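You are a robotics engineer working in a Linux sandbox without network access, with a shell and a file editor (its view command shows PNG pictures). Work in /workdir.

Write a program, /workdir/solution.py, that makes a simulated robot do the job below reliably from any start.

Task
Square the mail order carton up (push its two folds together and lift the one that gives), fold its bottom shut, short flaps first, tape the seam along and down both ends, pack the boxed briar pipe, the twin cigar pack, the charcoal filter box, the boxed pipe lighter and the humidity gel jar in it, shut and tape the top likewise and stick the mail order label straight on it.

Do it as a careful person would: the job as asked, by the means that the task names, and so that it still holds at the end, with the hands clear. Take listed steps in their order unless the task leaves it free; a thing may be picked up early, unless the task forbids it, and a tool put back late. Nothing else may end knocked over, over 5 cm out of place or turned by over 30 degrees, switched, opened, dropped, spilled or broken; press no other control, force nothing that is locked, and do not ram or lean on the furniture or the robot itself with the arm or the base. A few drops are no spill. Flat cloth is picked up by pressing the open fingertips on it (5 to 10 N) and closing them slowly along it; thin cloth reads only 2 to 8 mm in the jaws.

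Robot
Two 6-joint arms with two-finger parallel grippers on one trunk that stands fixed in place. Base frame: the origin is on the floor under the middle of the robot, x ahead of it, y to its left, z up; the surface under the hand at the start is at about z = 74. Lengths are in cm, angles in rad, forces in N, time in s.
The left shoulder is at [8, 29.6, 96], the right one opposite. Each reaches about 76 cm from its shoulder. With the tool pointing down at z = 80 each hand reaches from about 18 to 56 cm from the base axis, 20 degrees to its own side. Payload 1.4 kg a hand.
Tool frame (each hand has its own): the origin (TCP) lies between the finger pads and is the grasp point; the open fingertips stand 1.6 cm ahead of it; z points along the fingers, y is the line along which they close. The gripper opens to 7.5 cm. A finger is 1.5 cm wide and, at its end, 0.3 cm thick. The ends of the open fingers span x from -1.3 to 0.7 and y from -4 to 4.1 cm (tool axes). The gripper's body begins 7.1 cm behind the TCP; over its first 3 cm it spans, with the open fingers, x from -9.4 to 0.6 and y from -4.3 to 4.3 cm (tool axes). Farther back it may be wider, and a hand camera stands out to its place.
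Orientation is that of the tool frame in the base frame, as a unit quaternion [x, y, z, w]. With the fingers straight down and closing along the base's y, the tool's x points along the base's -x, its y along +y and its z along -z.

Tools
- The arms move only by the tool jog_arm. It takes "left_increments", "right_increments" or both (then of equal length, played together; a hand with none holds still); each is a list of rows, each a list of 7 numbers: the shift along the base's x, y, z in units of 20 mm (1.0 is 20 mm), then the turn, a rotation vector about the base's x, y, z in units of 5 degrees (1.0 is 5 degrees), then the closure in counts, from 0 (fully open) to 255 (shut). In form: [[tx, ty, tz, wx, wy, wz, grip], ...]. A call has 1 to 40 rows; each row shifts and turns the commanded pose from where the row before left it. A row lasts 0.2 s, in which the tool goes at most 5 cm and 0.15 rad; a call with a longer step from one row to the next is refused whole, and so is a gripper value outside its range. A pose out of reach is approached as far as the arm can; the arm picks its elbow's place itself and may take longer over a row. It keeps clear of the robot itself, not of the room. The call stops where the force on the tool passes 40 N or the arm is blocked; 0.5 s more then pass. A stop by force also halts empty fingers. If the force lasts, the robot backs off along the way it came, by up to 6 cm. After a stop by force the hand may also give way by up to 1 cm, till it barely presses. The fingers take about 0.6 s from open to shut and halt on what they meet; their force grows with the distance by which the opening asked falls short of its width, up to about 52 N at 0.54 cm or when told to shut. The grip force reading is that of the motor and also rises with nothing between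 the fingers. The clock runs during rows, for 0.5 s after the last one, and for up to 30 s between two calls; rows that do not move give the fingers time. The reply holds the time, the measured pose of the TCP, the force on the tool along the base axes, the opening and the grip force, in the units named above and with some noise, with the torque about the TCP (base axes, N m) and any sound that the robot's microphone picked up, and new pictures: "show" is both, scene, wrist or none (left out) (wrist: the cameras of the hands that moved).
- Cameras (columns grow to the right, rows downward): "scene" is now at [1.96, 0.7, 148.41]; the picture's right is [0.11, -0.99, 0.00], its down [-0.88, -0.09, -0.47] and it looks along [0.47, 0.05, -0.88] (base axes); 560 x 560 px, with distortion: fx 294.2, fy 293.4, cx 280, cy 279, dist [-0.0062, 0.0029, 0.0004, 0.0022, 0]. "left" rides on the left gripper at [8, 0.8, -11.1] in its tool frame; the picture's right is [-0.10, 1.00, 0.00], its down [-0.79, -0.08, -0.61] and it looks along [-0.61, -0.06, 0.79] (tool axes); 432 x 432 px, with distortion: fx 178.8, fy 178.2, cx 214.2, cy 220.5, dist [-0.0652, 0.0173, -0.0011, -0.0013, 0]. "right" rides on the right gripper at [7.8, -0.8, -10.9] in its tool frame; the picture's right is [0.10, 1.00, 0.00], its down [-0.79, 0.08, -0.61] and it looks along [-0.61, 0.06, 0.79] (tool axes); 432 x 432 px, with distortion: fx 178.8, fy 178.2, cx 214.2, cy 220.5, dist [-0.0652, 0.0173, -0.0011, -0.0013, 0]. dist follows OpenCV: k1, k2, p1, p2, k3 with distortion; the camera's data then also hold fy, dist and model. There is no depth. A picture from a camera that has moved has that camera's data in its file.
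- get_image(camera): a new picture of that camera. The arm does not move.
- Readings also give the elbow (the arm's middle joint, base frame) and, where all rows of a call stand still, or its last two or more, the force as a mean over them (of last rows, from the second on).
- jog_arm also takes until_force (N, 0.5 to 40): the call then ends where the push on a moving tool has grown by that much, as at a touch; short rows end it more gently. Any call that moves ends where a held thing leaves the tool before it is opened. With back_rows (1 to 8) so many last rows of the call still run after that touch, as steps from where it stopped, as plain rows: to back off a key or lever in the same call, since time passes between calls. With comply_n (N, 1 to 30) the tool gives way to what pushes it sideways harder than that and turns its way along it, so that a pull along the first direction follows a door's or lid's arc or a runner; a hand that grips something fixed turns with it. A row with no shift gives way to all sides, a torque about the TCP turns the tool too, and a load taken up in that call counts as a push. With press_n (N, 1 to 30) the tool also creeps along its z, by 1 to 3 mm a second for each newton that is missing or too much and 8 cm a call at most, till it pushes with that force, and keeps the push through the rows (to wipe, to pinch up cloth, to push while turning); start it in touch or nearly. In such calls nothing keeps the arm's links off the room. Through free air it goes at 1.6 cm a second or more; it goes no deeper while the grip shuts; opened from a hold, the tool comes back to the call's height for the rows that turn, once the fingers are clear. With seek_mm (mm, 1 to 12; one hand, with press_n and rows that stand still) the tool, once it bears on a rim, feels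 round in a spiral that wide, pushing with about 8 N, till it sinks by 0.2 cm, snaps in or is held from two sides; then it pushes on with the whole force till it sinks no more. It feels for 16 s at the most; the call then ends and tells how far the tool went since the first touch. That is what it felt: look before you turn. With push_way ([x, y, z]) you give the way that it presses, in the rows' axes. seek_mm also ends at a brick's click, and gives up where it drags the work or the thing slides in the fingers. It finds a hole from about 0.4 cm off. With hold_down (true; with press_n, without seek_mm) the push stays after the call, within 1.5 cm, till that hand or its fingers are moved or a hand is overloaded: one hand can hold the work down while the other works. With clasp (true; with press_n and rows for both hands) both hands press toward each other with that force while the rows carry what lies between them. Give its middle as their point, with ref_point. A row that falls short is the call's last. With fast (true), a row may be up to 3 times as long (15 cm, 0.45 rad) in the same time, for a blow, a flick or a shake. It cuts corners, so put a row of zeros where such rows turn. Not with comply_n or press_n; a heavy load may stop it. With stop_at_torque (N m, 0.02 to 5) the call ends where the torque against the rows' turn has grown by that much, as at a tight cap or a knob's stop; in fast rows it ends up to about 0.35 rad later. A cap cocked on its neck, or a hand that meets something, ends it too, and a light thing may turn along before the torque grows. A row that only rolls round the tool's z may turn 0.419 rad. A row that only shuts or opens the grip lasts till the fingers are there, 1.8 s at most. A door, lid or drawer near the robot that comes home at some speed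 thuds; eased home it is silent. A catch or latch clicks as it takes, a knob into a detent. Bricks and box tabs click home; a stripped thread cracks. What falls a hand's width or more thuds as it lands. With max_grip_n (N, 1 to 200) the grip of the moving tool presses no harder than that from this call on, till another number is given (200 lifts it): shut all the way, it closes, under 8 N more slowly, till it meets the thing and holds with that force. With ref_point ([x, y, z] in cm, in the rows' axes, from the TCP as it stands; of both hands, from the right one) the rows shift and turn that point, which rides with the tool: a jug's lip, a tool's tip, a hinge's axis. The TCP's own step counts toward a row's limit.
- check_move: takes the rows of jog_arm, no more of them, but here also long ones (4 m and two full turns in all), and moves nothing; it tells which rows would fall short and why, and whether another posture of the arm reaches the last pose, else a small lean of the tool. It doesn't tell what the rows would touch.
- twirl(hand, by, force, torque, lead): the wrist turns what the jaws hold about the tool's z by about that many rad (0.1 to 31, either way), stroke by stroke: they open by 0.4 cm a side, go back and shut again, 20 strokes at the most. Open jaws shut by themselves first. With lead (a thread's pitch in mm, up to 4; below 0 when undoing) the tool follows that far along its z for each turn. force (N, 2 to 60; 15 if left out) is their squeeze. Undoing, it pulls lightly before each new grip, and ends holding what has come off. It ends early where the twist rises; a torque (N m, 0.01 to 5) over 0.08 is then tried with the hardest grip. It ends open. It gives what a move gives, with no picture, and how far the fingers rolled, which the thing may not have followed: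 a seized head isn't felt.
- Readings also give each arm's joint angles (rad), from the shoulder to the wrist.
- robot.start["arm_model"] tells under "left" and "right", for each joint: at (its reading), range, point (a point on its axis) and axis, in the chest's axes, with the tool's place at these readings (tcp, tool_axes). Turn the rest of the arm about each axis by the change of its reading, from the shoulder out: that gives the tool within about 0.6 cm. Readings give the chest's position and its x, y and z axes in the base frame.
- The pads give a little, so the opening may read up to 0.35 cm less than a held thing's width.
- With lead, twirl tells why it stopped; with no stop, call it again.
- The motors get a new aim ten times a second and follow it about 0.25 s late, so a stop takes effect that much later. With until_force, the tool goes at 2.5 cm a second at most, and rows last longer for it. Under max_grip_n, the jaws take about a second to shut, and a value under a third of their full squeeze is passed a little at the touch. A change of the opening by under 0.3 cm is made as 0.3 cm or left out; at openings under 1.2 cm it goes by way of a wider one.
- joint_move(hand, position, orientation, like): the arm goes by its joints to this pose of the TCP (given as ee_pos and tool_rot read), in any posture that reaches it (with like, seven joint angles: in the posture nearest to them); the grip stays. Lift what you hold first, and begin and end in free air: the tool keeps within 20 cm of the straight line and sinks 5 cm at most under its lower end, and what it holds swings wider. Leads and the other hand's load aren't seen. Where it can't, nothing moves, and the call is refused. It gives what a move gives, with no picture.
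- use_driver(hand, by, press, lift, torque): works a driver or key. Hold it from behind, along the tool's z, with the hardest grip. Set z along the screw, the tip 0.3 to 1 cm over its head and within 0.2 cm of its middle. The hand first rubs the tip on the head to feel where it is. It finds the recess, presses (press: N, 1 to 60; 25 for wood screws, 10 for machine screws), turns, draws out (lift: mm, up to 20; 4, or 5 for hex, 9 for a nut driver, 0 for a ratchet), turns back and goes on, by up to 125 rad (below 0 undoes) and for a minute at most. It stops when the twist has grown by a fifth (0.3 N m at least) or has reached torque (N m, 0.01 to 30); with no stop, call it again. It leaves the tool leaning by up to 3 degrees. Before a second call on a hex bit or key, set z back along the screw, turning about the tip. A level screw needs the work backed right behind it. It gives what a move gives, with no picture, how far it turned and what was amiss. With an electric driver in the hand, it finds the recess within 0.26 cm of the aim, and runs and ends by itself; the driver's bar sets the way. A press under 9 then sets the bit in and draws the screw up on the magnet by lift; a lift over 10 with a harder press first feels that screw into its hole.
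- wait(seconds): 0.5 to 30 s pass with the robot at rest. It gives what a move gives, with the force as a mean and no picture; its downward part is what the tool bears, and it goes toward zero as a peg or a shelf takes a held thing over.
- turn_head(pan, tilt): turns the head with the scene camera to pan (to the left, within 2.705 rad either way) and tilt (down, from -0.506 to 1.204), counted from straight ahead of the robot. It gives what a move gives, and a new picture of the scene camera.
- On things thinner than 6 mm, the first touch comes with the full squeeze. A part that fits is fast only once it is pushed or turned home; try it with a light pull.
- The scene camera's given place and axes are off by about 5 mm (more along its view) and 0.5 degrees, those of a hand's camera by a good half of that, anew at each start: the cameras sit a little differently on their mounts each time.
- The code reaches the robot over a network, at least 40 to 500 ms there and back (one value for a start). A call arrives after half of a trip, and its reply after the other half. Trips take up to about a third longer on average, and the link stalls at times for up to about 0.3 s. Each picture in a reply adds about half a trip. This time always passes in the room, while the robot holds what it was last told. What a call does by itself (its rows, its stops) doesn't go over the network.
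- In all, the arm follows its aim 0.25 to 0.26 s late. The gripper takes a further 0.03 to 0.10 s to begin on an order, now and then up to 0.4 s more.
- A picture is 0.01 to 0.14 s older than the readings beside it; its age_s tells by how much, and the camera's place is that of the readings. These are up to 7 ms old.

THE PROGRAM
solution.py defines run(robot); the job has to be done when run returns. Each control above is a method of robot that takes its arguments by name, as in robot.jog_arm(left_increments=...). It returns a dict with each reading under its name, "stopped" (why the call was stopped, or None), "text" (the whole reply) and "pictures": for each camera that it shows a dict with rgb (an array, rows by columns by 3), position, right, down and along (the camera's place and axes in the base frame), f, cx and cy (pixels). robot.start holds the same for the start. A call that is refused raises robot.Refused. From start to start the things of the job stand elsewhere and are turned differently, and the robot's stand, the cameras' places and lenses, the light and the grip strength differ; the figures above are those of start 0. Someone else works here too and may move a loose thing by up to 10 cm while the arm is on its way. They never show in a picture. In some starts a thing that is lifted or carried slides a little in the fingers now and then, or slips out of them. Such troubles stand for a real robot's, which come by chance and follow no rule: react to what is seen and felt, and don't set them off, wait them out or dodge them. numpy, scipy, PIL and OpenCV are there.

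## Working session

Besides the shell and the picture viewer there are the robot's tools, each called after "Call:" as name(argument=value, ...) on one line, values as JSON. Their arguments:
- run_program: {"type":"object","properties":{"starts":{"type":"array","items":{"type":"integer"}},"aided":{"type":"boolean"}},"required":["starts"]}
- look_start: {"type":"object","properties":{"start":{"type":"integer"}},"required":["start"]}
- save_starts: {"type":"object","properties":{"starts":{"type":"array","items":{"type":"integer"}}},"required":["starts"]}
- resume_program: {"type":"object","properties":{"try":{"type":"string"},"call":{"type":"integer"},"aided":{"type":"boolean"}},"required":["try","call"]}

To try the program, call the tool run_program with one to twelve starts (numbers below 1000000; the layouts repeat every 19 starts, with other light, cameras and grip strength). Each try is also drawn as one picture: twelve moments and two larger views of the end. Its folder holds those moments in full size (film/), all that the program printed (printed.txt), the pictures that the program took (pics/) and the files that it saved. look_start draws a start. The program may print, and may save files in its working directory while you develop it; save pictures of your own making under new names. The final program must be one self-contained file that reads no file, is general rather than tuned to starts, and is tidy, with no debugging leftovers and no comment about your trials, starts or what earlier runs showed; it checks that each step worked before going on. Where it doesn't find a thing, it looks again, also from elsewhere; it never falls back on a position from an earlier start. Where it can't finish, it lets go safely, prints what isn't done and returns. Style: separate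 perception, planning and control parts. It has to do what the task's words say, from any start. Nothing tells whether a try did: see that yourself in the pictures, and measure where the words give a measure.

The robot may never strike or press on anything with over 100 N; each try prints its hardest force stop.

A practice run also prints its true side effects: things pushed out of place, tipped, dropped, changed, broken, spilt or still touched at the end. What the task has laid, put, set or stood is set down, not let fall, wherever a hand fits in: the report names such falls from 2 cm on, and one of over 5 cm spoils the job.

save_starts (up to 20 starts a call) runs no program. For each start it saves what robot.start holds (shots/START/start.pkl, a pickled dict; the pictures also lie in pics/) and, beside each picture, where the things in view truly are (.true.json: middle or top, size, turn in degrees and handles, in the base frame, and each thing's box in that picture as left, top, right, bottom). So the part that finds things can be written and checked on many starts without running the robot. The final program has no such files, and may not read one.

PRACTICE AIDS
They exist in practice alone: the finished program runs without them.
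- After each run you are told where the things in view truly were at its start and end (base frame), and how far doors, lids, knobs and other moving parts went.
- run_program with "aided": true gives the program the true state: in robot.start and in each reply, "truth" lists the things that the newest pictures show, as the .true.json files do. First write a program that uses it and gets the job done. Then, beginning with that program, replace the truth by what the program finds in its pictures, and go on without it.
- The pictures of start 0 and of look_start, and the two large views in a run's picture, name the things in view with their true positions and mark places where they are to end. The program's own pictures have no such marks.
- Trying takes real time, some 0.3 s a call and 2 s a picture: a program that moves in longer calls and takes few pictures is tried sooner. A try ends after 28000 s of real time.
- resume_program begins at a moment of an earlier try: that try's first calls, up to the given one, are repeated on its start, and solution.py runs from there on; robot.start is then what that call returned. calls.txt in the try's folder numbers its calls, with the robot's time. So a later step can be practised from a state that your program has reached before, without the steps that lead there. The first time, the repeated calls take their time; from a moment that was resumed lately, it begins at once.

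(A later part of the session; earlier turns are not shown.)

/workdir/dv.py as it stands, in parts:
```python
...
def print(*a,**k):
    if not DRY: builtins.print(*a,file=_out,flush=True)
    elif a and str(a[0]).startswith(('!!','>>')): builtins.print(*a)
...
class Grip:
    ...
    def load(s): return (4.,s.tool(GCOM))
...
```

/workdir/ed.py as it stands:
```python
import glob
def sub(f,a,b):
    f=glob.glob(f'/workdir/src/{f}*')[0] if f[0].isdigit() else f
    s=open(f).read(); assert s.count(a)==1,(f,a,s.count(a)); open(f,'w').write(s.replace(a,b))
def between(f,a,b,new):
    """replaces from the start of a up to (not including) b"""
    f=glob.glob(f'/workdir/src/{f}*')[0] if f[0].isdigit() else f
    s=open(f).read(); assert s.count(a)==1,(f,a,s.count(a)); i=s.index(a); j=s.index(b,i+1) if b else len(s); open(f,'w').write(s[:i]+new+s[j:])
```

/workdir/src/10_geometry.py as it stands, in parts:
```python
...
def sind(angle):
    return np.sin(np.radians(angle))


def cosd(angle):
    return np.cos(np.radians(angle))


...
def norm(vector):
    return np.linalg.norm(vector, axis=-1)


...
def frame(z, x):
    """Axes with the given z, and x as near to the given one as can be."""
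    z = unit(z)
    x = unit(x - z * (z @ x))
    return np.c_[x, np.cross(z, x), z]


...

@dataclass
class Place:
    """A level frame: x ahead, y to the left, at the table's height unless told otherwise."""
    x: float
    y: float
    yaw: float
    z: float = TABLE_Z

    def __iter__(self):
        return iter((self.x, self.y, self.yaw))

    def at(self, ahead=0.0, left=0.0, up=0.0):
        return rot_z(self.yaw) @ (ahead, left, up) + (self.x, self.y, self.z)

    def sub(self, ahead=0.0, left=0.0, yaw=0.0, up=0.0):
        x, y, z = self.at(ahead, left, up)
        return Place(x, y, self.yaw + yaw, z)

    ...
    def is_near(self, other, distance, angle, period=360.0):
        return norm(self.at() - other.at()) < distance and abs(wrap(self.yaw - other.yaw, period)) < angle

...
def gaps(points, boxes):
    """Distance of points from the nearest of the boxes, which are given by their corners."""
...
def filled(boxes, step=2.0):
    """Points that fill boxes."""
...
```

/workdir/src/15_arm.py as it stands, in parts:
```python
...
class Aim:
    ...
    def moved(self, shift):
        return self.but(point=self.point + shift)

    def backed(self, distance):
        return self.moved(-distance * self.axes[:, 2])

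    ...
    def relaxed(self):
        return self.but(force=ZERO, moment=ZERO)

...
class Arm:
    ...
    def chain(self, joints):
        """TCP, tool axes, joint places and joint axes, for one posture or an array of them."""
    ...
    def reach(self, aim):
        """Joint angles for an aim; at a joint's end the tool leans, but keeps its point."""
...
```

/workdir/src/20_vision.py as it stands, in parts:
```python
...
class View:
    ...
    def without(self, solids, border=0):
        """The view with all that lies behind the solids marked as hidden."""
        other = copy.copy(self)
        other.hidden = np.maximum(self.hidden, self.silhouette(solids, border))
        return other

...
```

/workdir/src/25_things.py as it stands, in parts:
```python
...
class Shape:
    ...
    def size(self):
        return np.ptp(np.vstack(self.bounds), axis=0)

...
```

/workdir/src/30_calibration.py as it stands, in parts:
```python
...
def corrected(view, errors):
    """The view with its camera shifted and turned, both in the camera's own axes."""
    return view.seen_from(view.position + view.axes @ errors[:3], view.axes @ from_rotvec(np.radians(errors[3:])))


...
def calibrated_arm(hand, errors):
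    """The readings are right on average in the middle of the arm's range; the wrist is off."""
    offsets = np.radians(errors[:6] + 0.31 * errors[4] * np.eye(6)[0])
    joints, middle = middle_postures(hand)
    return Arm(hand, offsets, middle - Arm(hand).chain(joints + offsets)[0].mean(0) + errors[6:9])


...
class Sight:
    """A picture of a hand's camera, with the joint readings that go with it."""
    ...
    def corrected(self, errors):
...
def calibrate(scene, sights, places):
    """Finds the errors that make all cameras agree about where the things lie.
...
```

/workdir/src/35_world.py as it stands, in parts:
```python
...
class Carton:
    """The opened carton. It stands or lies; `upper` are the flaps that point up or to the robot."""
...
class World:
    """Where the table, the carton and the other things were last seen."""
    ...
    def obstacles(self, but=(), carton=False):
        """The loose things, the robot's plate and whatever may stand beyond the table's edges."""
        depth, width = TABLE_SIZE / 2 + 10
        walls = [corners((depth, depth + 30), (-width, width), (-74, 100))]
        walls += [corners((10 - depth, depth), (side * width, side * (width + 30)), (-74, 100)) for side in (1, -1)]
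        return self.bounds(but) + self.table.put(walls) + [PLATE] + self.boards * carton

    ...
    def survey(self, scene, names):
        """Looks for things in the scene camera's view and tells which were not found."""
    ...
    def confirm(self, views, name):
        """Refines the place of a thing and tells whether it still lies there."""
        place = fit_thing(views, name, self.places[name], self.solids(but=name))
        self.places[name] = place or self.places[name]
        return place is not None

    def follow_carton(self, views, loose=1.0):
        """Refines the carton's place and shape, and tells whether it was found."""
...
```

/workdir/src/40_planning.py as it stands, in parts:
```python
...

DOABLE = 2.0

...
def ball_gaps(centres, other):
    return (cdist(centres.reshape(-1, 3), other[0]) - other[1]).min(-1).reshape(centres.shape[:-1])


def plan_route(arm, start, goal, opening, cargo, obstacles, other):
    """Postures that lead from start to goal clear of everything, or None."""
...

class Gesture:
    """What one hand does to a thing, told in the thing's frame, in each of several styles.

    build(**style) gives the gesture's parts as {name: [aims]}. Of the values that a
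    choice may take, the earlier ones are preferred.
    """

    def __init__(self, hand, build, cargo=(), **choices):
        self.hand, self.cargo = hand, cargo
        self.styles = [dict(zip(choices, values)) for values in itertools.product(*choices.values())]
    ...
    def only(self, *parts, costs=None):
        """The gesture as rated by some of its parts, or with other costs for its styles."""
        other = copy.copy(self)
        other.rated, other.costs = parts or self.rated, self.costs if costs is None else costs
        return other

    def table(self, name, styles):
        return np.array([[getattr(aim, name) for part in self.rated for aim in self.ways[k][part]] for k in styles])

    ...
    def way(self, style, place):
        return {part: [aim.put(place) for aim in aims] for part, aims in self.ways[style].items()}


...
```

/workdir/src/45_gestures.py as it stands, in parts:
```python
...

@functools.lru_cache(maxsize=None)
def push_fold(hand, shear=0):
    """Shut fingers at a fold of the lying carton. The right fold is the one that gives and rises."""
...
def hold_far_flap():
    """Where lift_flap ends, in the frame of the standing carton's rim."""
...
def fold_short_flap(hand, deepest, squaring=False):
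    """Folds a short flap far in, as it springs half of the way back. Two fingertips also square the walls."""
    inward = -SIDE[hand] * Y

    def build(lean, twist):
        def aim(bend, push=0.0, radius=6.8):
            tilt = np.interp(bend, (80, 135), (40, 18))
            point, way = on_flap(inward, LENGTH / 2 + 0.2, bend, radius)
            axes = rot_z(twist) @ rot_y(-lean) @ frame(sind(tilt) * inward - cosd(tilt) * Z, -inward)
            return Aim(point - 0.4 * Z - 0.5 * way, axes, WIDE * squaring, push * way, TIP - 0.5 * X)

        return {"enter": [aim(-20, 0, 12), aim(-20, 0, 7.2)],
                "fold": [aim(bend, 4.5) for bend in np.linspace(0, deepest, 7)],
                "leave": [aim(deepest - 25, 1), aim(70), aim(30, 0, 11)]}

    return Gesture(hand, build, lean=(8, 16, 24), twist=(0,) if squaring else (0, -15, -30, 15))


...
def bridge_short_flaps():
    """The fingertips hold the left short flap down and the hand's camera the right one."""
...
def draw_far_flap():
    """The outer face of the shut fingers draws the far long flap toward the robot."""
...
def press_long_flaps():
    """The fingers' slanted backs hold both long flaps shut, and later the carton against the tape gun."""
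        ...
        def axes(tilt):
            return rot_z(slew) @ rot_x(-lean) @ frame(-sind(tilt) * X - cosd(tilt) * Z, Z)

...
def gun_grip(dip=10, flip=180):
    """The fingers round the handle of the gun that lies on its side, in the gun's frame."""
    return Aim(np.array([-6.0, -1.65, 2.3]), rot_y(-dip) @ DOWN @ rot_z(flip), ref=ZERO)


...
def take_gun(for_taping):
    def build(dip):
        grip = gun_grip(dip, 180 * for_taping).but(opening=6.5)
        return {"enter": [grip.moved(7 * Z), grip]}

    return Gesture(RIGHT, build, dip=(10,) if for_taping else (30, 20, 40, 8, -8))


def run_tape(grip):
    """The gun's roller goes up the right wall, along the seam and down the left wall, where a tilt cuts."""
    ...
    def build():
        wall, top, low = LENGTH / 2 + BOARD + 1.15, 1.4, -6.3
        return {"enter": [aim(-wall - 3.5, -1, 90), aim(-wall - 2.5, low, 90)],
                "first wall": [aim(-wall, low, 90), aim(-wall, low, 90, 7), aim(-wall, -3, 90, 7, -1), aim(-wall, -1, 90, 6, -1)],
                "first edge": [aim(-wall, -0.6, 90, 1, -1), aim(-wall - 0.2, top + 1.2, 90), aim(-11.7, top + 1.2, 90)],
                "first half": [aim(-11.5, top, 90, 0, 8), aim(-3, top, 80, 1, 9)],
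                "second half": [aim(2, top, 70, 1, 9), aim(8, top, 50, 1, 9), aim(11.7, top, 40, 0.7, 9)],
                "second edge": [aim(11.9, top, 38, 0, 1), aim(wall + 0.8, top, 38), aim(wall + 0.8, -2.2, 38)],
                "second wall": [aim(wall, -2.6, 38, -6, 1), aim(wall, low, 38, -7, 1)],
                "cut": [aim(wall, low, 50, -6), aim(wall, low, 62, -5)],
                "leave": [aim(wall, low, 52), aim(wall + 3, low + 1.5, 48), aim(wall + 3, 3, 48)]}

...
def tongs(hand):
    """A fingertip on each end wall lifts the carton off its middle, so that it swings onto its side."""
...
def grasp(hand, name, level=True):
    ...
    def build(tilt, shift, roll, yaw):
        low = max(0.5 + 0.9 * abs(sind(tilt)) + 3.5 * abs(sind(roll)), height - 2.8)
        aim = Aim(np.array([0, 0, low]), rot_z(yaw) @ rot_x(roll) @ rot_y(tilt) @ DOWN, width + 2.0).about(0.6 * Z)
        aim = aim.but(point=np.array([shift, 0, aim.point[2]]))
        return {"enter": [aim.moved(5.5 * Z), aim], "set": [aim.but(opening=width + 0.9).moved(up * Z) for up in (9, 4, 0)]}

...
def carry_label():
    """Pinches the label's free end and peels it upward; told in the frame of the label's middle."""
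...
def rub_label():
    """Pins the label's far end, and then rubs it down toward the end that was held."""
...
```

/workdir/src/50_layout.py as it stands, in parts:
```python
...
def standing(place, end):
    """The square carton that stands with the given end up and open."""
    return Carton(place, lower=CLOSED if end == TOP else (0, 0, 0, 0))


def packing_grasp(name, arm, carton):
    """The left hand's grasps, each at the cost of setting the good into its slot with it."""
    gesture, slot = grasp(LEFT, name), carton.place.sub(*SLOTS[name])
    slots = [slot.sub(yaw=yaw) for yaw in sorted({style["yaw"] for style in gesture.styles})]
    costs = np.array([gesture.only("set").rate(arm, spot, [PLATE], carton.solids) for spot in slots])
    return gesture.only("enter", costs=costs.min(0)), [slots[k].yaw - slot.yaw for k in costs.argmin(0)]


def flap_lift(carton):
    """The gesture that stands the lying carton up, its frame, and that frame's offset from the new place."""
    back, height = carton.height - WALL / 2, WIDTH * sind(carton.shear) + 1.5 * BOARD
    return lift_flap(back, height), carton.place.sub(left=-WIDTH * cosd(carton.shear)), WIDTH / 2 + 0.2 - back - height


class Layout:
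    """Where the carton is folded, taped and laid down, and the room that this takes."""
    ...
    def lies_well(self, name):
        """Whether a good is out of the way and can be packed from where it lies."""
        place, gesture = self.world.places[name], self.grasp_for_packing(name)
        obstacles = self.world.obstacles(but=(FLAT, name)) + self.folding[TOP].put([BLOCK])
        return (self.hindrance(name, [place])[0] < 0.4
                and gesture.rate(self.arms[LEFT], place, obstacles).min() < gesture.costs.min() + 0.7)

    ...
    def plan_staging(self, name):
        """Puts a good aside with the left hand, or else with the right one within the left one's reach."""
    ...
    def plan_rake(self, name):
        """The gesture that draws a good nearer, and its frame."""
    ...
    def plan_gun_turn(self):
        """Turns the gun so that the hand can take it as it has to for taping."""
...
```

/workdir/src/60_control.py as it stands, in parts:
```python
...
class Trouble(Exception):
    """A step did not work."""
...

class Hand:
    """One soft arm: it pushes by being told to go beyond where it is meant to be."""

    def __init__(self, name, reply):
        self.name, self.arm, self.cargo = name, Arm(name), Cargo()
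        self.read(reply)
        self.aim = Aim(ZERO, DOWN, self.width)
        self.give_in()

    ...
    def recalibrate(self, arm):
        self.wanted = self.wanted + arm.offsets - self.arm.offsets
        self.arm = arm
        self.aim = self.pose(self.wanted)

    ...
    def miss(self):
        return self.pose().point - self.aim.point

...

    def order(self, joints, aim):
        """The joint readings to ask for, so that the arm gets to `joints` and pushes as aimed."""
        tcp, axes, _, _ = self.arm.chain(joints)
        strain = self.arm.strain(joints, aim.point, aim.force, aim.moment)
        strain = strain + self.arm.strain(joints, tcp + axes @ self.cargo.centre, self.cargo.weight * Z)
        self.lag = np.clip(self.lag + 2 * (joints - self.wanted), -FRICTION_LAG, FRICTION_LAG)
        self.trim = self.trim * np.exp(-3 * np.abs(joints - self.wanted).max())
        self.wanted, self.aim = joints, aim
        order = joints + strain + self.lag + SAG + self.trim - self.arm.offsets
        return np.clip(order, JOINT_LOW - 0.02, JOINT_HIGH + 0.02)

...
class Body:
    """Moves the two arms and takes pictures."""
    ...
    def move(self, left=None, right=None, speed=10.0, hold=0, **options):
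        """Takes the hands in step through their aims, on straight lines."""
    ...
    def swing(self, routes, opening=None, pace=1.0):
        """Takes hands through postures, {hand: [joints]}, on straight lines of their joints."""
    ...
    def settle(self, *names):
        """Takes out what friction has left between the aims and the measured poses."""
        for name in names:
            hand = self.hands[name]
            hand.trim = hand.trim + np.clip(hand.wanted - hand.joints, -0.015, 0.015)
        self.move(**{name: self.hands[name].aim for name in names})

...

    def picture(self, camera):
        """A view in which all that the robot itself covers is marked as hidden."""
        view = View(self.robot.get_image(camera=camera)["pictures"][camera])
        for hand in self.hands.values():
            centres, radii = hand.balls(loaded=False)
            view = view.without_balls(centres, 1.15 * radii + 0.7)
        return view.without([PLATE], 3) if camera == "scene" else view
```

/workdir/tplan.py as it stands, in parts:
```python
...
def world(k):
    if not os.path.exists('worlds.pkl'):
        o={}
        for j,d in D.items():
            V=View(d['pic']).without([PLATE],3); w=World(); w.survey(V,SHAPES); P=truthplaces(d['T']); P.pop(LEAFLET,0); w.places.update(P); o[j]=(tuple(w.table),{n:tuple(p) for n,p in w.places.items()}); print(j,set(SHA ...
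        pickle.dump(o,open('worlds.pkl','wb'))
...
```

View /workdir/v/a.png

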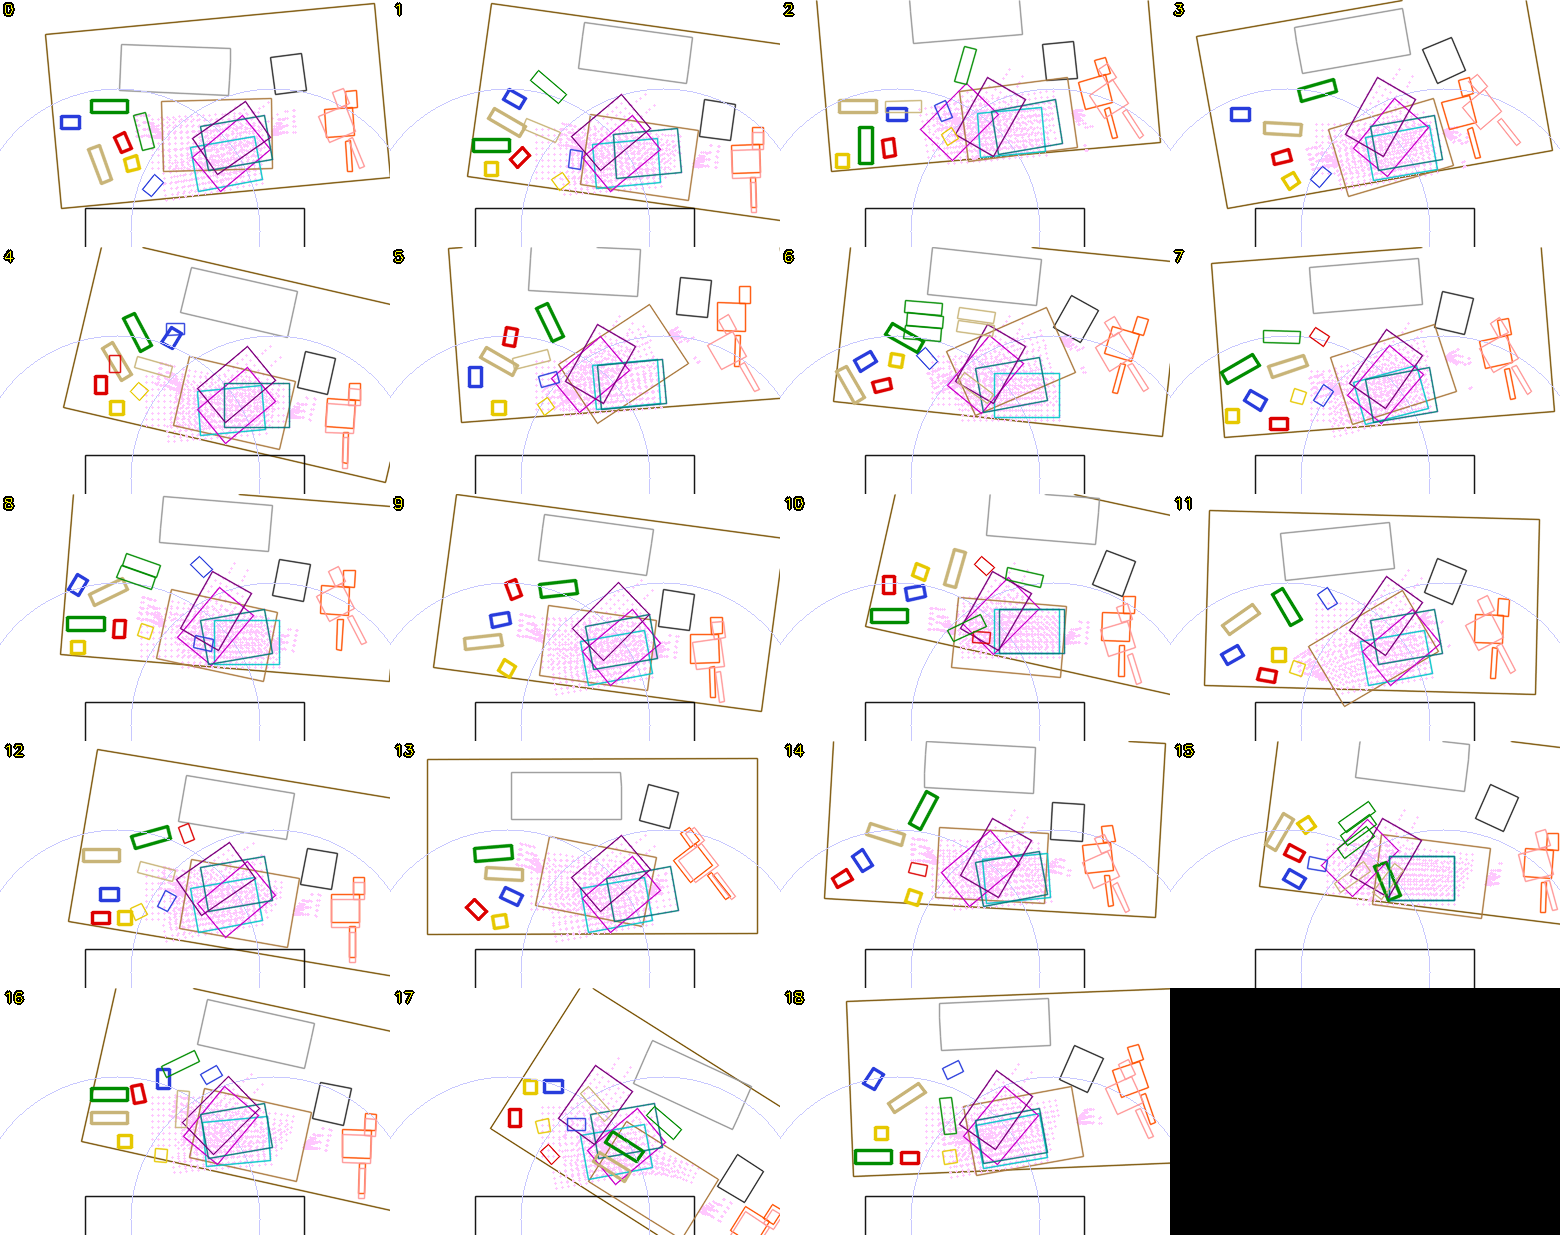

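```bash
cd /workdir && cat > src/70_skills.py <<'EOF'
# ======================================================================================
# Skills: looking, travelling and carrying
# ======================================================================================

CARTON = "carton"
HOME = {LEFT: np.array([-0.3, -0.61, 1.93, 0.89, 1.38, -0.14]), RIGHT: np.array([-0.96, -0.61, 1.93, 0.89, 1.38, -0.14])}
GAZES = [(-0.15, 1.0, 0.0), (-0.6, 1.1, 1.5), (0.3, 0.95, 0.0)]
CALIBRATION_POSTURES = np.array([[-0.08, 0.28, 1.31, 1.38, 1.25, 1.16], [0.21, -0.26, 2.37, 0.56, 1.78, 0.77],
                                 [0.62, -0.07, 1.6, 1.4, 1.98, 0.37], [0.62, -0.26, 2.16, 1.09, 1.83, -1.2]])
GOODS_GRIP, GOODS_WEIGHT, HANDLE_WIDTH = 14, 0.6, 2.2


def expect(condition, trouble):
    if not condition:
        raise Trouble(trouble)


class Worker:
    def __init__(self, robot):
        self.body, self.world = Body(robot), World()

    @property
    def arms(self):
        return {name: hand.arm for name, hand in self.body.hands.items()}

    def other(self, hand):
        return self.body.right if hand == LEFT else self.body.left

    def sight(self, hand):
        return Sight(hand, self.body.picture(hand), self.body.hands[hand].readings)

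    def look(self, *hands):
        """Views of the scene camera and of the given hands' cameras."""
        errors = self.world.errors
        return [corrected(self.body.picture("scene"), errors["scene"])] + [self.sight(hand).corrected(errors[hand]) for hand in hands]

    def find(self, *names):
        """Searches with the hands parked; for what is missing, again with the head and the right arm turned."""
        missing = self.world.survey(*self.look(), names)
        if not missing:
            return
        free = np.allclose(self.body.right.wanted, HOME[RIGHT], atol=0.2)
        for pan, tilt, inward in GAZES[1:] + GAZES[:1]:
            self.body.turn_head(pan, tilt)
            if free:
                self.body.swing({RIGHT: [HOME[RIGHT] + inward * np.eye(6)[0]]})
            missing = missing and self.world.survey(*self.look(), missing)
        expect(not set(missing) - {LEAFLET}, "not found: " + ", ".join(missing))

    def get_ready(self):
        self.body.swing({hand: [HOME[hand]] for hand in SIDE})
        self.body.turn_head(*GAZES[0][:2])
        self.find(*SHAPES)
        scene, before, sights = self.body.picture("scene"), dict(self.world.places), []
        for posture in CALIBRATION_POSTURES:
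            self.body.swing({hand: [posture] for hand in SIDE})
            sights += [self.sight(hand) for hand in SIDE]
        self.body.swing({hand: [HOME[hand]] for hand in SIDE})
        self.find(*SHAPES)
        marks = {name: before[name] for name in (FLAT, PIPE, FILTERS, LIGHTER, JAR)
                 if norm(before[name].at() - self.world.places[name].at()) < 0.6}
        errors = calibrate(scene, sights, marks) if FLAT in marks else None
        expect(errors, "the cameras could not be calibrated")
        self.world.errors = errors
        for name, hand in self.body.hands.items():
            hand.recalibrate(calibrated_arm(name, errors[name]))
        self.find(*SHAPES)

    def see_carton(self, *hands, loose=1.0):
        held = [box for hand in self.body.hands.values() for box in hand.held_boxes()]
        return self.world.follow_carton([view.without(held, 4) for view in self.look(*hands)], loose)

    def find_carton(self, loose=1.0):
        self.park(*SIDE)
        expect(self.see_carton(loose=loose) or self.see_carton(*SIDE, loose=loose), "the carton is not as it was left")

    def go(self, name, goal, opening=None):
        hand = self.body.hands[name]
        route = plan_route(hand.arm, hand.wanted, goal, max(hand.width, opening or 0), hand.cargo.balls,
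                           self.world.obstacles(carton=True), self.other(name).balls())
        if route is None:
            raise Trouble(f"the {name} arm finds no free way")
        self.body.swing({name: route}, opening, 0.6 if hand.cargo.weight else 1.0)

    def travel(self, hand, aim):
        self.go(hand, self.arms[hand].reach(aim), aim.opening)

    def park(self, *hands):
        for hand in hands:
            if not np.allclose(self.body.hands[hand].wanted, HOME[hand], atol=0.15):
                self.go(hand, HOME[hand])

    def rate(self, gesture, place, thing=CARTON):
        handled = self.world.boards if thing == CARTON else self.world.places[thing].put(SHAPES[thing].bounds) * (thing == FEEDER)
        return gesture.rate(self.arms[gesture.hand], place, self.world.obstacles((thing,), thing != CARTON),
                            handled, self.other(gesture.hand).balls())

    def choose(self, gesture, place, thing=CARTON):
        costs = self.rate(gesture, place, thing)
        if costs.min() > HOPELESS:
            raise Trouble(f"the {gesture.hand} hand cannot get at the {thing}")
        return costs.argmin()

    def approach(self, thing, where, *gestures):
        """Takes the hands to the start of the gestures, looks again, and follows a thing that has been moved.

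        where() gives the gestures' frame. Gives the gestures' ways.
        """
        hands = [gesture.hand for gesture in gestures]
        for _ in range(3):
            place = where()
            styles = [self.choose(gesture, place, thing) for gesture in gestures]
            for gesture, style in zip(gestures, styles):
                self.travel(gesture.hand, gesture.way(style, place)[gesture.rated[0]][0])
            if thing == CARTON:
                self.see_carton(*hands)
            elif not self.world.confirm(self.look(*hands), thing):
                self.park(*hands)
                self.find(thing)
                continue
            if where().is_near(place, 2.5, 10):
                return [gesture.way(style, where()) for gesture, style in zip(gestures, styles)]
        raise Trouble(f"the {thing} is not where it was seen")

    def pick(self, name, gesture):
        """Lifts a good or the gun, and gives the style in which it is held."""
        hand = self.body.hands[gesture.hand]
        way, = self.approach(name, lambda: self.world.places[name], gesture)
        above, grip = way["enter"]
        self.body.move(**{hand.name: [above, grip]}, speed=7)
        self.body.settle(hand.name)
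        self.body.grip(hand.name, force=HARDEST_GRIP if name == GUN else GOODS_GRIP)
        self.expect_hold(hand, name)
        place = self.world.places.pop(name)
        weight, centre = (GUN_WEIGHT, GUN_CENTRE) if name == GUN else (GOODS_WEIGHT, ZERO)
        hand.cargo = Cargo.of(place.put(SHAPES[name].bounds), grip, weight, place.at(*centre))
        self.body.move(**{hand.name: above.but(opening=SHUT)}, speed=7)
        self.expect_hold(hand, name)
        return way.style

    @staticmethod
    def expect_hold(hand, name):
        expect(abs(hand.width - (HANDLE_WIDTH if name == GUN else SHAPES[name].size[1])) < 0.9, f"the {name} is not in the fingers")

    def put(self, name, hand, aims):
        """Lowers what a hand holds through the aims until it bears on its rest, and lets go."""
        hand, rest = self.body.hands[hand], aims[-1]
        self.expect_hold(hand, name)
        down = [aim.but(opening=SHUT) for aim in (*aims[:-1], rest.moved(Z))]
        self.body.move(**{hand.name: down}, speed=7)
        self.body.settle(hand.name)
        self.body.move(**{hand.name: rest.but(opening=SHUT, force=-2 * Z)}, speed=3)
        hand.cargo = Cargo()
        self.body.move(**{hand.name: rest.but(opening=SHUT, force=-Z)}, hold=2)
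        self.body.grip(hand.name, rest.opening)
        self.body.move(**{hand.name: aims[::-1]}, speed=7)

    def shift(self, name, gesture, spot):
        aims = gesture.way(self.pick(name, gesture), spot)["enter"]
        self.travel(gesture.hand, aims[0].but(opening=SHUT))
        self.put(name, gesture.hand, aims)
        self.world.places[name] = spot

    def let_go(self):
        """Eases all pushes, opens the fingers and backs the hands off."""
        hands = self.body.hands
        for hand in hands.values():
            hand.cargo = Cargo()
        self.body.move(**{name: hand.pose() for name, hand in hands.items()}, hold=3)
        self.body.move(**{name: hand.aim.but(opening=min(hand.width + 2, WIDE)) for name, hand in hands.items()}, hold=4)
        self.body.move(**{name: hand.aim.backed(5) for name, hand in hands.items()}, speed=5)
        self.park(*SIDE)


EOF
cat > src/80_job.py <<'EOF'
# ======================================================================================
# The job
# ======================================================================================

def braced(hold, aims):
    """Aims for a hand that holds the carton against the level part of another hand's pushes."""
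    return [hold.but(force=-0.8 * aim.force * (1, 1, 0)) for aim in aims]


class Job(Worker):
    def __init__(self, robot):
        super().__init__(robot)
        self.layout = self.gun_rest = None

    def steps(self):
        step = functools.partial
        return [("look round", self.get_ready), ("make room", self.make_room),
                ("square the carton up", self.square_up),
                ("fold the bottom shut", self.fold_bottom), ("tape the bottom", step(self.tape, BOTTOM)),
                ("turn the carton over", self.turn_over),
                *((f"pack the {name}", step(self.pack, name)) for name in SLOTS),
                ("fold the top shut", self.fold_top), ("tape the top", step(self.tape, TOP)),
                ("stick the label on", self.stick_label), ("put the tape gun back", self.return_gun)]

    def rim(self):
        return self.world.carton.rim

    def note(self, **changes):
        self.world.carton = self.world.carton.but(**changes)

    def make_room(self):
        self.layout = Layout(self.world, self.arms)
        for name in sorted(GOODS, key=lambda name: norm(self.world.places[name].at() - self.arms[LEFT].shoulder)):
            for _ in range(5):
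                if self.layout.lies_well(name):
                    break
                plan = self.layout.plan_staging(name)
                if plan:
                    self.shift(name, *plan)
                else:
                    self.draw_nearer(name)
                self.park(*SIDE)
                if self.world.places[name].z == TABLE_Z:
                    self.find(name)

    def draw_nearer(self, name):
        gesture, toward = self.layout.plan_rake(name)
        way, = self.approach(name, lambda: replace(self.world.places[name], yaw=toward.yaw), gesture)
        self.body.move(**{gesture.hand: way["enter"]}, speed=6)
        self.body.settle(gesture.hand)
        self.body.move(**{gesture.hand: way["draw"] + way["leave"]}, speed=5)

    def square_up(self):
        def span():
            return norm(self.body.left.pose().point - self.body.right.pose().point)

        left, right = self.approach(FLAT, lambda: self.world.places[FLAT], push_fold(LEFT), push_fold(RIGHT))
        self.body.move(left["enter"] + left["land"], right["enter"] + right["land"], speed=5)
        self.body.move(left["lift"], right["lift"], speed=5, hold=2)
        flat = span()
        for push in zip(left["push"], right["push"]):
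            self.body.move(*push, hold=5)
            if span() < flat - 0.5:
                break
        self.body.move(left["open"], right["open"], speed=7, hold=10)
        opened = span()
        self.body.move(left["leave"], right["leave"], speed=6)
        self.world.carton = Carton(self.world.places.pop(FLAT), lying=True, shear=45)
        self.find_carton(loose=15)
        expect(opened < 29 and self.world.carton.shear > 30, "the carton has not opened")

    def stand_up(self, end):
        """Swings the lying carton up by a flap, which the right hand keeps hold of."""
        carton, target = self.world.carton, self.layout.folding[end]
        lift, _, ahead = flap_lift(carton)
        costs = hold_far_flap().rate(self.arms[RIGHT], standing(target, end).rim, self.world.obstacles())
        start, = self.approach(CARTON, lambda: flap_lift(self.world.carton)[1], lift.only(costs=costs))
        self.body.move(right=start["enter"], speed=6)
        self.body.move(right=start["hook"], speed=4, hold=3)
        self.body.move(right=start["raise"], speed=6, hold=3)
        expect(0.1 < self.body.right.width < 1, "the flap is not in the fingers")
        parts = np.linspace(0, 1, len(start["swing"]))
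        ways = [lift.way(start.style, start.place.toward(target.sub(ahead), part)) for part in parts]
        self.body.move(right=[way["swing"][k] for k, way in enumerate(ways)] + ways[-1]["set"], speed=8)
        middle = target.sub(WIDTH / 2 * (1 - sind(carton.shear)), WIDTH / 2 * cosd(carton.shear))
        self.note(place=middle, lying=False)
        expect(self.see_carton(loose=8 if end == BOTTOM else 1), "the carton does not stand")
        return hold_far_flap().way(start.style, standing(target, end).rim)

    def release(self, hand, way):
        self.body.grip(hand, way["leave"][0].opening)
        self.body.move(**{hand: way["leave"]}, speed=7)

    def fold_bottom(self):
        holding = self.stand_up(BOTTOM)
        fork, = self.approach(CARTON, self.rim, fold_short_flap(LEFT, DEEPEST_FOLD[BOTTOM], self.world.carton.shear))
        self.body.move(fork["enter"], speed=7)
        self.body.move(fork["fold"], braced(self.body.right.aim, fork["fold"]), speed=4, hold=3)
        expect(norm(self.body.left.miss) < 2.5, "the left flap did not fold")
        self.body.move(fork["leave"], self.body.right.aim.relaxed())
        self.note(place=replace(self.rim(), z=TABLE_Z), shear=88, upper=(0, 0, 0, 74))
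        pinch = self.pinch_near_flap()
        self.release(RIGHT, holding)
        fork, = self.approach(CARTON, self.rim, fold_short_flap(RIGHT, DEEPEST_FOLD[BOTTOM]))
        self.body.move(right=fork["enter"], speed=7)
        self.body.move(braced(self.body.left.aim, fork["fold"]), fork["fold"], speed=5, hold=3)
        expect(norm(self.body.right.miss) < 2.5, "the right flap did not fold")
        self.body.move(self.body.left.aim.relaxed(), fork["leave"])
        self.note(upper=(0, 74, 0, 74))
        self.fold_long_flaps(pinch, BOTTOM)

    def fold_top(self):
        self.find_carton()
        left, right = self.approach(CARTON, self.rim, *(fold_short_flap(hand, DEEPEST_FOLD[TOP]) for hand in SIDE))
        self.body.move(left["enter"], right["enter"], speed=7)
        self.body.move(left["fold"], right["fold"], speed=5, hold=3)
        expect(max(norm(hand.miss) for hand in self.body.hands.values()) < 2.5, "the short flaps did not fold")
        self.body.move(left["leave"], right["leave"])
        self.note(upper=(0, 58, 0, 58))
        self.park(RIGHT)
        self.fold_long_flaps(self.pinch_near_flap(), TOP)

    def pinch_near_flap(self):
        pinch, = self.approach(CARTON, self.rim, pinch_near_flap())
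        self.body.move(pinch["enter"], speed=6)
        expect(0.1 < self.body.grip(LEFT) < 1, "the near flap is not in the fingers")
        return pinch

    def fold_long_flaps(self, pinch, end):
        """Folds them over the short ones, and takes the carton by the near one to where it is taped."""
        bridge, = self.approach(CARTON, self.rim, bridge_short_flaps())
        self.body.move(right=bridge["enter"] + bridge["press"], speed=5)
        self.body.move(pinch["half"], speed=5)
        expect(norm(self.body.left.miss) < 2.5, "the near flap did not fold")
        self.body.move(right=bridge["leave"], speed=8)
        self.body.move(pinch["fold"], speed=5)
        self.note(upper=(72, 86, 0, 86))
        ramp, = self.approach(CARTON, self.rim, draw_far_flap())
        self.body.move(right=ramp["enter"] + ramp["fold"], speed=5, hold=3)
        expect(norm(self.body.right.miss) < 2.5, "the far flap did not fold")
        self.body.move(right=ramp["leave"], speed=8)
        self.note(upper=(72, 86, 48, 86))
        self.park(RIGHT)
        self.body.move(pinch["rest"], speed=5)
        self.note(place=self.layout.taping[end], upper=(40, 86, 48, 86))
        ways = [pinch_near_flap().way(pinch.style, pinch.place.toward(self.rim(), part)) for part in np.linspace(0, 1, 5)]
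        self.body.move([way["rest"][-1].moved(1.2 * Z) for way in ways] + ways[-1]["rest"][-1:], speed=7)
        self.release(LEFT, ways[-1])
        self.find_carton()
        expect(min(self.world.carton.upper) > 25, "the long flaps are not folded")

    def tape(self, end):
        self.find(GUN)
        self.gun_rest = self.gun_rest or self.world.places[GUN]
        if self.rate(take_gun(True), self.world.places[GUN], GUN).min() > 0.6:
            plan = self.layout.plan_gun_turn()
            expect(plan, "there is no room to turn the tape gun")
            self.shift(GUN, *plan)
        gun, run = self.world.places[GUN], run_tape(gun_grip())
        self.pick(GUN, take_gun(True))
        press, = self.approach(CARTON, self.rim, press_long_flaps().only("enter"))
        self.body.move(press["enter"] + press["press"], speed=5, hold=3)
        expect(abs(self.body.left.miss[2]) < 1.5, "the long flaps are not held shut")
        self.note(upper=CLOSED)
        way, = self.approach(CARTON, self.rim, run.only("enter"))
        self.body.heard = ""
        self.body.move(right=way["enter"], speed=6)
        for part in ("first wall", "first edge", "first half"):
            self.body.move(right=way[part], speed=4)
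        self.body.move(press["back"])
        self.see_carton()
        way = run.way(way.style, self.rim())
        for part in ("second half", "second edge", "second wall", "cut", "leave"):
            self.body.move(right=way[part], speed=4)
        heard = self.body.heard
        aims = take_gun(True).way(0, gun)["enter"]
        self.body.move(press["leave"])
        self.park(LEFT)
        self.travel(RIGHT, aims[0].but(opening=SHUT))
        self.put(GUN, RIGHT, aims)
        self.world.places[GUN] = gun
        self.find_carton()
        expect("snap" in heard, "the tape was not cut")

    def turn_over(self):
        left, right = self.approach(CARTON, lambda: self.world.carton.place, *(
            tongs(hand).only("enter", costs=tongs(hand).only("lower").rate(self.arms[hand], self.layout.lying)) for hand in SIDE))
        self.body.move(left["enter"] + left["lift"], right["enter"] + right["lift"], speed=6)
        left, right = (tongs(hand).way(way.style, self.layout.lying) for hand, way in zip(SIDE, (left, right)))
        self.body.move(left["lower"], right["lower"], speed=6)
        self.body.move(left["leave"], right["leave"], speed=6)
        self.world.carton = Carton(self.layout.lying, lying=True, lower=CLOSED)
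        self.find_carton()
        self.release(RIGHT, self.stand_up(TOP))
        self.find_carton()

    def pack(self, name):
        self.find(name)
        gesture, turns = packing_grasp(name, self.arms[LEFT], self.world.carton)
        style = self.pick(name, gesture)
        way, = self.approach(CARTON, lambda: self.world.carton.place.sub(*SLOTS[name]).sub(yaw=turns[style]),
                             gesture.in_style(style).only("carry"))
        self.put(name, LEFT, way["set"])
        self.find_carton()

    def stick_label(self):
        def spot():
            return self.rim().sub(*LABEL_SPOT)

        self.find(FEEDER)
        gesture = carry_label().only("enter", "peel", costs=self.rate(carry_label().only("lay", "leave"), spot()))
        way, = self.approach(FEEDER, lambda: self.world.places[FEEDER].sub(up=FEEDER_HEIGHT), gesture)
        self.body.move(right=way["enter"], speed=5)
        self.body.settle(RIGHT)
        self.body.grip(RIGHT)
        self.body.move(right=way["peel"], speed=4)
        way, = self.approach(CARTON, spot, gesture.in_style(way.style).only("lay"))
        self.body.move(right=way["lay"], speed=4)
        self.body.settle(RIGHT)
        rub, = self.approach(CARTON, spot, rub_label().only("pin"))
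        self.body.move(rub["pin"], speed=5)
        self.release(RIGHT, way)
        self.park(RIGHT)
        self.body.move(rub["rub"], speed=5)
        self.find_carton()

    def return_gun(self):
        self.find(GUN)
        if not self.world.places[GUN].is_near(self.gun_rest, 3, 20):
            self.shift(GUN, take_gun(False).only(costs=self.rate(take_gun(False), self.gun_rest, GUN)), self.gun_rest)
        self.park(*SIDE)


def run(robot):
    job = Job(robot)
    steps = job.steps()
    for done, (_, step) in enumerate(steps):
        try:
            step()
        except Trouble as trouble:
            print(f"Stopped: {trouble}. Not done: {'; '.join(name for name, _ in steps[done:])}.")
            job.let_go()
            return
    print("The carton is packed, taped and labelled.")
EOF
python3 - <<'EOF'
from ed import *
sub('40','DOABLE = 2.0','DOABLE, HOPELESS = 2.0, 12.0')
sub('40','''class Gesture:
''','''class Way(dict):
    """A gesture's aims by part, in one style and at one place."""

    def __init__(self, parts, style, place):
        super().__init__({part: [aim.put(place) for aim in aims] for part, aims in parts.items()})
        self.style, self.place = style, place


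class Gesture:
''')
sub('40','''        return {part: [aim.put(place) for aim in aims] for part, aims in self.ways[style].items()}''','''        return Way(self.ways[style], style, place)''')
sub('40','''    def table(self, name, styles):''','''    def in_style(self, style):
        return self.only(costs=np.where(np.arange(len(self.ways)) == style, 0, np.inf))

    def table(self, name, styles):''')
sub('45','''@functools.lru_cache(maxsize=None)
def fold_short_flap(hand, deepest, squaring=False):''','''def fold_short_flap(hand, deepest, shear=90):''')
sub('45','''    inward = -SIDE[hand] * Y
''','''    inward, squaring = -SIDE[hand] * Y, shear < 90
    aside = WIDTH * np.array([(1 - sind(shear)) / 2, 0.75 * cosd(shear), 0])
''')
sub('45','"enter": [aim(-20, 0, 12), aim(-20, 0, 7.2)],','"enter": [aim(-20, 0, 12).moved(aside), aim(-20, 0, 7.2).moved(aside)],')
sub('45','''        return {"enter": [aim.moved(5.5 * Z), aim], "set": [aim.but(opening=width + 0.9).moved(up * Z) for up in (9, 4, 0)]}''',
'''        depth = WALL + FLAP + 2 - SLOTS[name][3]
        return {"enter": [aim.moved(5.5 * Z), aim], "carry": [aim.but(opening=SHUT).moved(depth * Z)],
                "set": [aim.but(opening=width + 0.9).moved(up * Z) for up in np.linspace(depth, 0, 5)]}''')
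between('60','@dataclass\nclass Cargo','class Hand','''@dataclass
class Cargo:
    """What a hand carries, in tool axes."""
    boxes: list = ()
    weight: float = 0.0
    centre: np.ndarray = field(default_factory=ZERO.copy)

    @classmethod
    def of(cls, boxes, aim, weight, centre):
        return cls([(box - aim.tcp) @ aim.axes for box in boxes], weight, (centre - aim.tcp) @ aim.axes)

    @property
    def balls(self):
        return np.pad(filled(self.boxes, 2.5), ((0, 0), (0, 1))) if self.boxes else ()


''')
sub('60','''    def order(self, joints, aim):''','''    def held_boxes(self):
        pose = self.pose()
        return [pose.tcp + box @ pose.axes.T for box in self.cargo.boxes]

    def order(self, joints, aim):''')
sub('60','''    def picture(self, camera):''','''    def turn_head(self, pan, tilt):
        self.robot.turn_head(pan=pan, tilt=tilt)

    def picture(self, camera):''')
EOF
cat > tdry.py <<'EOF'
"""offline dry run: perfect robot, no perception"""
import lib,sys,time,traceback
from tplan import *
from multiprocessing import Pool
lib.expect=lambda c,t:None
lib.HOPELESS=1e9
class FB(Body):
    def __init__(s):
        r={}
        for h in SIDE:
            q=HOME[h]; p,R,_,_=Arm(h).chain(q); r.update({h+'_joint angles':np.insert(q,2,0),h+'_grip_width':7.5,h+'_ee_pos':p,h+'_tool_rot':Rotation.from_matrix(R).as_quat()})
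        super().__init__(type('R',(),{'start':r})); s.n=0; s.o=[]
    def play(s,steps,**k):
        s.n+=len(steps); miss=0; gap=99; og=99; obs=s.job.world.obstacles(but=(FLAT,GUN,*GOODS))
        for st in steps:
            for h,(q,a) in st.items():
                H=s.hands[h]; H.wanted=H.readings=q; H.aim=a; H.width=a.opening; miss=max(miss,norm(H.miss))
            a,b=s.left.balls(),s.right.balls(); gap=min(gap,(ball_gaps(a[0],b)-a[1]).min()); og=min(og,*((gaps(c,obs)-r).min() for c,r in(a,b)))
        w=where()
        if miss>.3: s.o.append(f'{w}:miss{miss:.1f}')
        if gap<.3: s.o.append(f'{w}:arms{gap:.1f}')
        if og<.3 and 'label' not in w: s.o.append(f'{w}:obs{og:.1f}')
def where():
    f=[f for f in traceback.extract_stack() if '80_job' in f.filename][-1]; return f'{f.name[:9]}{f.lineno}'
class DJ(Job):
    def __init__(s,k): s.body=FB(); s.body.job=s; s.world=world(k); s.world.confirm=lambda *a:True; s.layout=s.gun_rest=None
    def look(s,*a): return [None]
    def find(s,*a): pass
    def get_ready(s): pass
    def see_carton(s,*a,**k): return True
    def draw_nearer(s,n):
        g,fr=s.layout.plan_rake(n); Job.draw_nearer(s,n); s.world.places[n]=Place(*fr.at(-5)[:2],s.world.places[n].yaw); s.body.o.append('rake')
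    def choose(s,g,p,t=CARTON):
        c=s.rate(g,p,t)
        if c.min()>LIM: s.body.o.append(f'{where()}{g.hand[0]}={c.min():.1f}')
        return c.argmin()
    def go(s,n,goal,opening=None):
        try: Job.go(s,n,goal,opening)
        except Trouble: s.body.o.append(f'{where()}:NOROUTE{n[0]}'); s.body.swing({n:[goal]},opening)
LIM=float(sys.argv[2]) if len(sys.argv)>2 else 1.2
def one(k):
    j=DJ(k); t=time.time()
    for n,f in j.steps(): f()
    print(k,f'{time.time()-t:.0f}s rows {j.body.n}',' '.join(j.body.o),flush=True)
if __name__=='__main__':
    with Pool(2) as P: P.map(one,eval(sys.argv[1]),1)
EOF
export OMP_NUM_THREADS=1; timeout 570 python3 tdry.py '[9,14]'
```

```text
14 16s rows 3097 fold_bott96l=3.0 fold_long131r=2.7 tape174:arms-1.3 tape174:arms-3.4 tape174:arms-0.7 tape174:arms-1.2 tape177:arms-1.0 tape178:arms-0.1 pack200l=2.0 pack200l=8.4 pack201l=7.5 pack200l=3.6 pack200l=2.3 fold_long131r=2.2 stick_lab213:obs-1.3 stick_lab214:obs-1.3 stick_lab215:obs-0.1 release92:arms0.0 stick_lab223:arms0.3
9 18s rows 2921 stand_up77r=2.3 stand_up78:obs-0.9 fold_bott96l=3.0 fold_long131r=2.7 pack200l=4.7 pack201l=3.8 pack200l=3.1 pack200l=2.3 pinch_nea124l=1.2 fold_long131r=2.2 stick_lab213:obs-1.4 stick_lab214:obs-1.4 stick_lab215:obs-0.2 release91:arms0.1 release92:arms-0.2 stick_lab223:NOROUTEr stick_lab223:arms-2.0
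```

```bash
cd /workdir && python3 - <<'EOF'
import pickle
L=pickle.load(open('runs/054_start9/log.pkl','rb'))
d=L[-1]
for t in d['truth']: print({k:v for k,v in t.items() if k not in('handles',)})
print([k for k in d]); print(d['text'][:300])
EOF
sed -n 1,14p tfind.py; head -3 runs/054_start9/calls.txt; tail -2 runs/054_start9/calls.txt
```

```text
{'name': 'mail order carton', 'centre': [55.9, -9.0, 79.2], 'size': [25.0, 10.1, 0.4], 'yaw': -83.0, 'tilt': 90, 'foot_top_z': [74.2, 84.3]}
{'name': 'boxed briar pipe', 'centre': [58.5, 10.2, 75.9], 'size': [14.0, 4.8, 3.8], 'yaw': -84.0, 'tilt': 0, 'foot_top_z': [74.0, 77.8]}
{'name': 'twin cigar pack', 'centre': [37.5, 38.9, 75.3], 'size': [14.0, 4.4, 2.6], 'yaw': -86.0, 'tilt': 0, 'foot_top_z': [74.0, 76.6]}
{'name': 'charcoal filter box', 'centre': [46.7, 32.5, 75.7], 'size': [7.0, 4.5, 3.5], 'yaw': 101.0, 'tilt': 0, 'foot_top_z': [74.0, 77.5]}
{'name': 'boxed pipe lighter', 'centre': [58.4, 27.5, 75.4], 'size': [6.5, 4.2, 2.8], 'yaw': 21.0, 'tilt': 0, 'foot_top_z': [74.0, 76.8]}
{'name': 'humidity gel jar', 'centre': [27.9, 29.9, 75.9], 'size': [4.9, 4.9, 3.9], 'yaw': -30.0, 'tilt': 0, 'foot_top_z': [74.0, 77.9]}
{'name': 'mail order label', 'centre': [48.9, -35.1, 81.5], 'size': [7.6, 11.4, 0.0], 'yaw': -98.0, 'tilt': 0, 'foot_top_z': [81.4, 81.6]}
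{'name': 'mail order carton right top flap', 'centre': [48.8, -22.8, 88.2], 'moves': 'turns', 'axis': [-0.99, -0.15, 0.0], 'pivot': [48.8, -22.9, 83.9], 'now': 0.8, 'shut_open': [90.0, 0.0]}
{'name': 'mail order carton left top flap', 'centre': [45.8, 2.4, 88.2], 'moves': 'turns', 'axis': [0.99, 0.15, 0.0], 'pivot': [45.8, 2.3, 83.9], 'now': -1.1, 'shut_open': [90.0, 0.0]}
{'name': 'mail order carton right wall', 'centre': [48.8, -22.9, 79.3], 'moves': 'turns', 'axis': [0.0, 0.0, -1.0], 'pivot': [57.2, -21.5, 79.2], 'now': 88.4, 'shut_open': [90.0, 0.0]}
{'name': 'mail order carton left wall', 'centre': [45.8, 2.3, 79.3], 'moves': 'turns', 'axis': [0.0, 0.0, -1.0], 'pivot': [37.4, 0.9, 79.3], 'now': 88.4, 'shut_open': [90.0, 0.0]}
{'name': 'mail order carton back top flap', 'centre': [38.7, -11.5, 88.7], 'moves': 'turns', 'axis': [-0.12, 0.99, 0.0], 'pivot': [38.7, -11.5, 84.3], 'now': 0.5, 'shut_open': [90.0, 0.0]}
{'name': 'label feeder', 'centre': [51.5, -35.4, 77.7], 'size': [12.0, 11.8, 7.5], 'yaw': -98.0, 'tilt': 0, 'foot_top_z': [74.0, 81.5]}
{'name': 'mail order carton back wall', 'centre': [38.7, -11.5, 79.3], 'moves': 'turns', 'axis': [0.0, 0.0, -1.0], 'pivot': [40.3, -23.9, 79.3], 'now': 91.6, 'shut_open': [90.0, 0.0]}
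{'name': 'mail order carton right bottom flap', 'centre': [48.1, -18.6, 74.6], 'moves': 'turns', 'axis': [0.99, 0.15, 0.0], 'pivot': [48.8, -22.9, 74.6], 'now': 89.9, 'shut_open': [90.0, 0.0]}
{'name': 'red tape gun', 'centre': [29.7, -48.9, 76.9], 'size': [30.7, 12.5, 5.8], 'yaw': 28.0, 'tilt': 0, 'foot_top_z': [74.0, 79.8]}
['stopped', 'text', 'clock', 'left_ee_pos', 'left_tool_rot', 'left_force', 'left_moment', 'left_grip_width', 'left_grip_force', 'left_joint angles', 'left_elbow', 'right_ee_pos', 'right_tool_rot', 'right_force', 'right_moment', 'right_grip_width', 'right_grip_force', 'right_joint angles', 'right_elbow', "left joints allow a turn about the tool's z of", "right joints allow a turn about the tool's z of", 'chest position', 'chest axes', 'head pan, tilt', 'truth', 'pictures', 'tag', 'state', 'cmd']
clock: 449.7
left_ee_pos: [34.89, 7.54, 95.39]
left_tool_rot: [-0.051, 0.955, -0.288, 0.056]
left_force: [-0.6, -0.9, -2.0]
left_moment: [0.0, -0.08, 0.06]
left_grip_width: 0.0
left_grip_force: 40.8
left_joint angles: [0.393, 0.161, 0.0, 1.88, 0.719, 1.101, 0.592]
left_elbow: [11.8, 27.61, 122.09]
r
from idf import *; import time, lib
def truthplaces(T):
    a,b=np.array(T['back wall']['pivot']),np.array(T['left wall']['centre']); yaw=heading(a-b)+90; c=a+29.49*rot_z(yaw)@Y
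    P={n:Place(*T[m]['centre'][:2],T[m]['yaw']) for n,m in NAMES.items()}; P[FLAT]=Place(c[0],c[1],yaw)
    for n,m,o in((GUN,'red tape gun',0),(FEEDER,'label',90),(LEAFLET,'leaflet',90)):
        if m in T: P[n]=Place(*T[m]['centre'][:2],T[m]['yaw']+o)
    return P
if __name__=='__main__':
  print(list(SHAPES))
  for k,d in D.items():
    L=pickle.load(open(f'runs/05{5+(k>9)}_start{k}/log.pkl','rb'))[2]; t0=time.time()
    V=View(d['pic']); campose(V,scene(d['T']),[.5,.5,.7,.5,.5,.5]); V.hidden=V.silhouette([PLATE],3)
    for h in SIDE: c,r=Arm(h).balls(jq(L,h),7.5); V.hide_balls(c,r+1.5)
    tb=find_table(V); known=[]; P=truthplaces(d['T']); out=f'{lib.DBG[1]:.2f}'
1 3.7 s jog_arm
2 5.4 s jog_arm
3 6.9 s jog_arm
154 447.2 s jog_arm
155 449.7 s jog_arm
```

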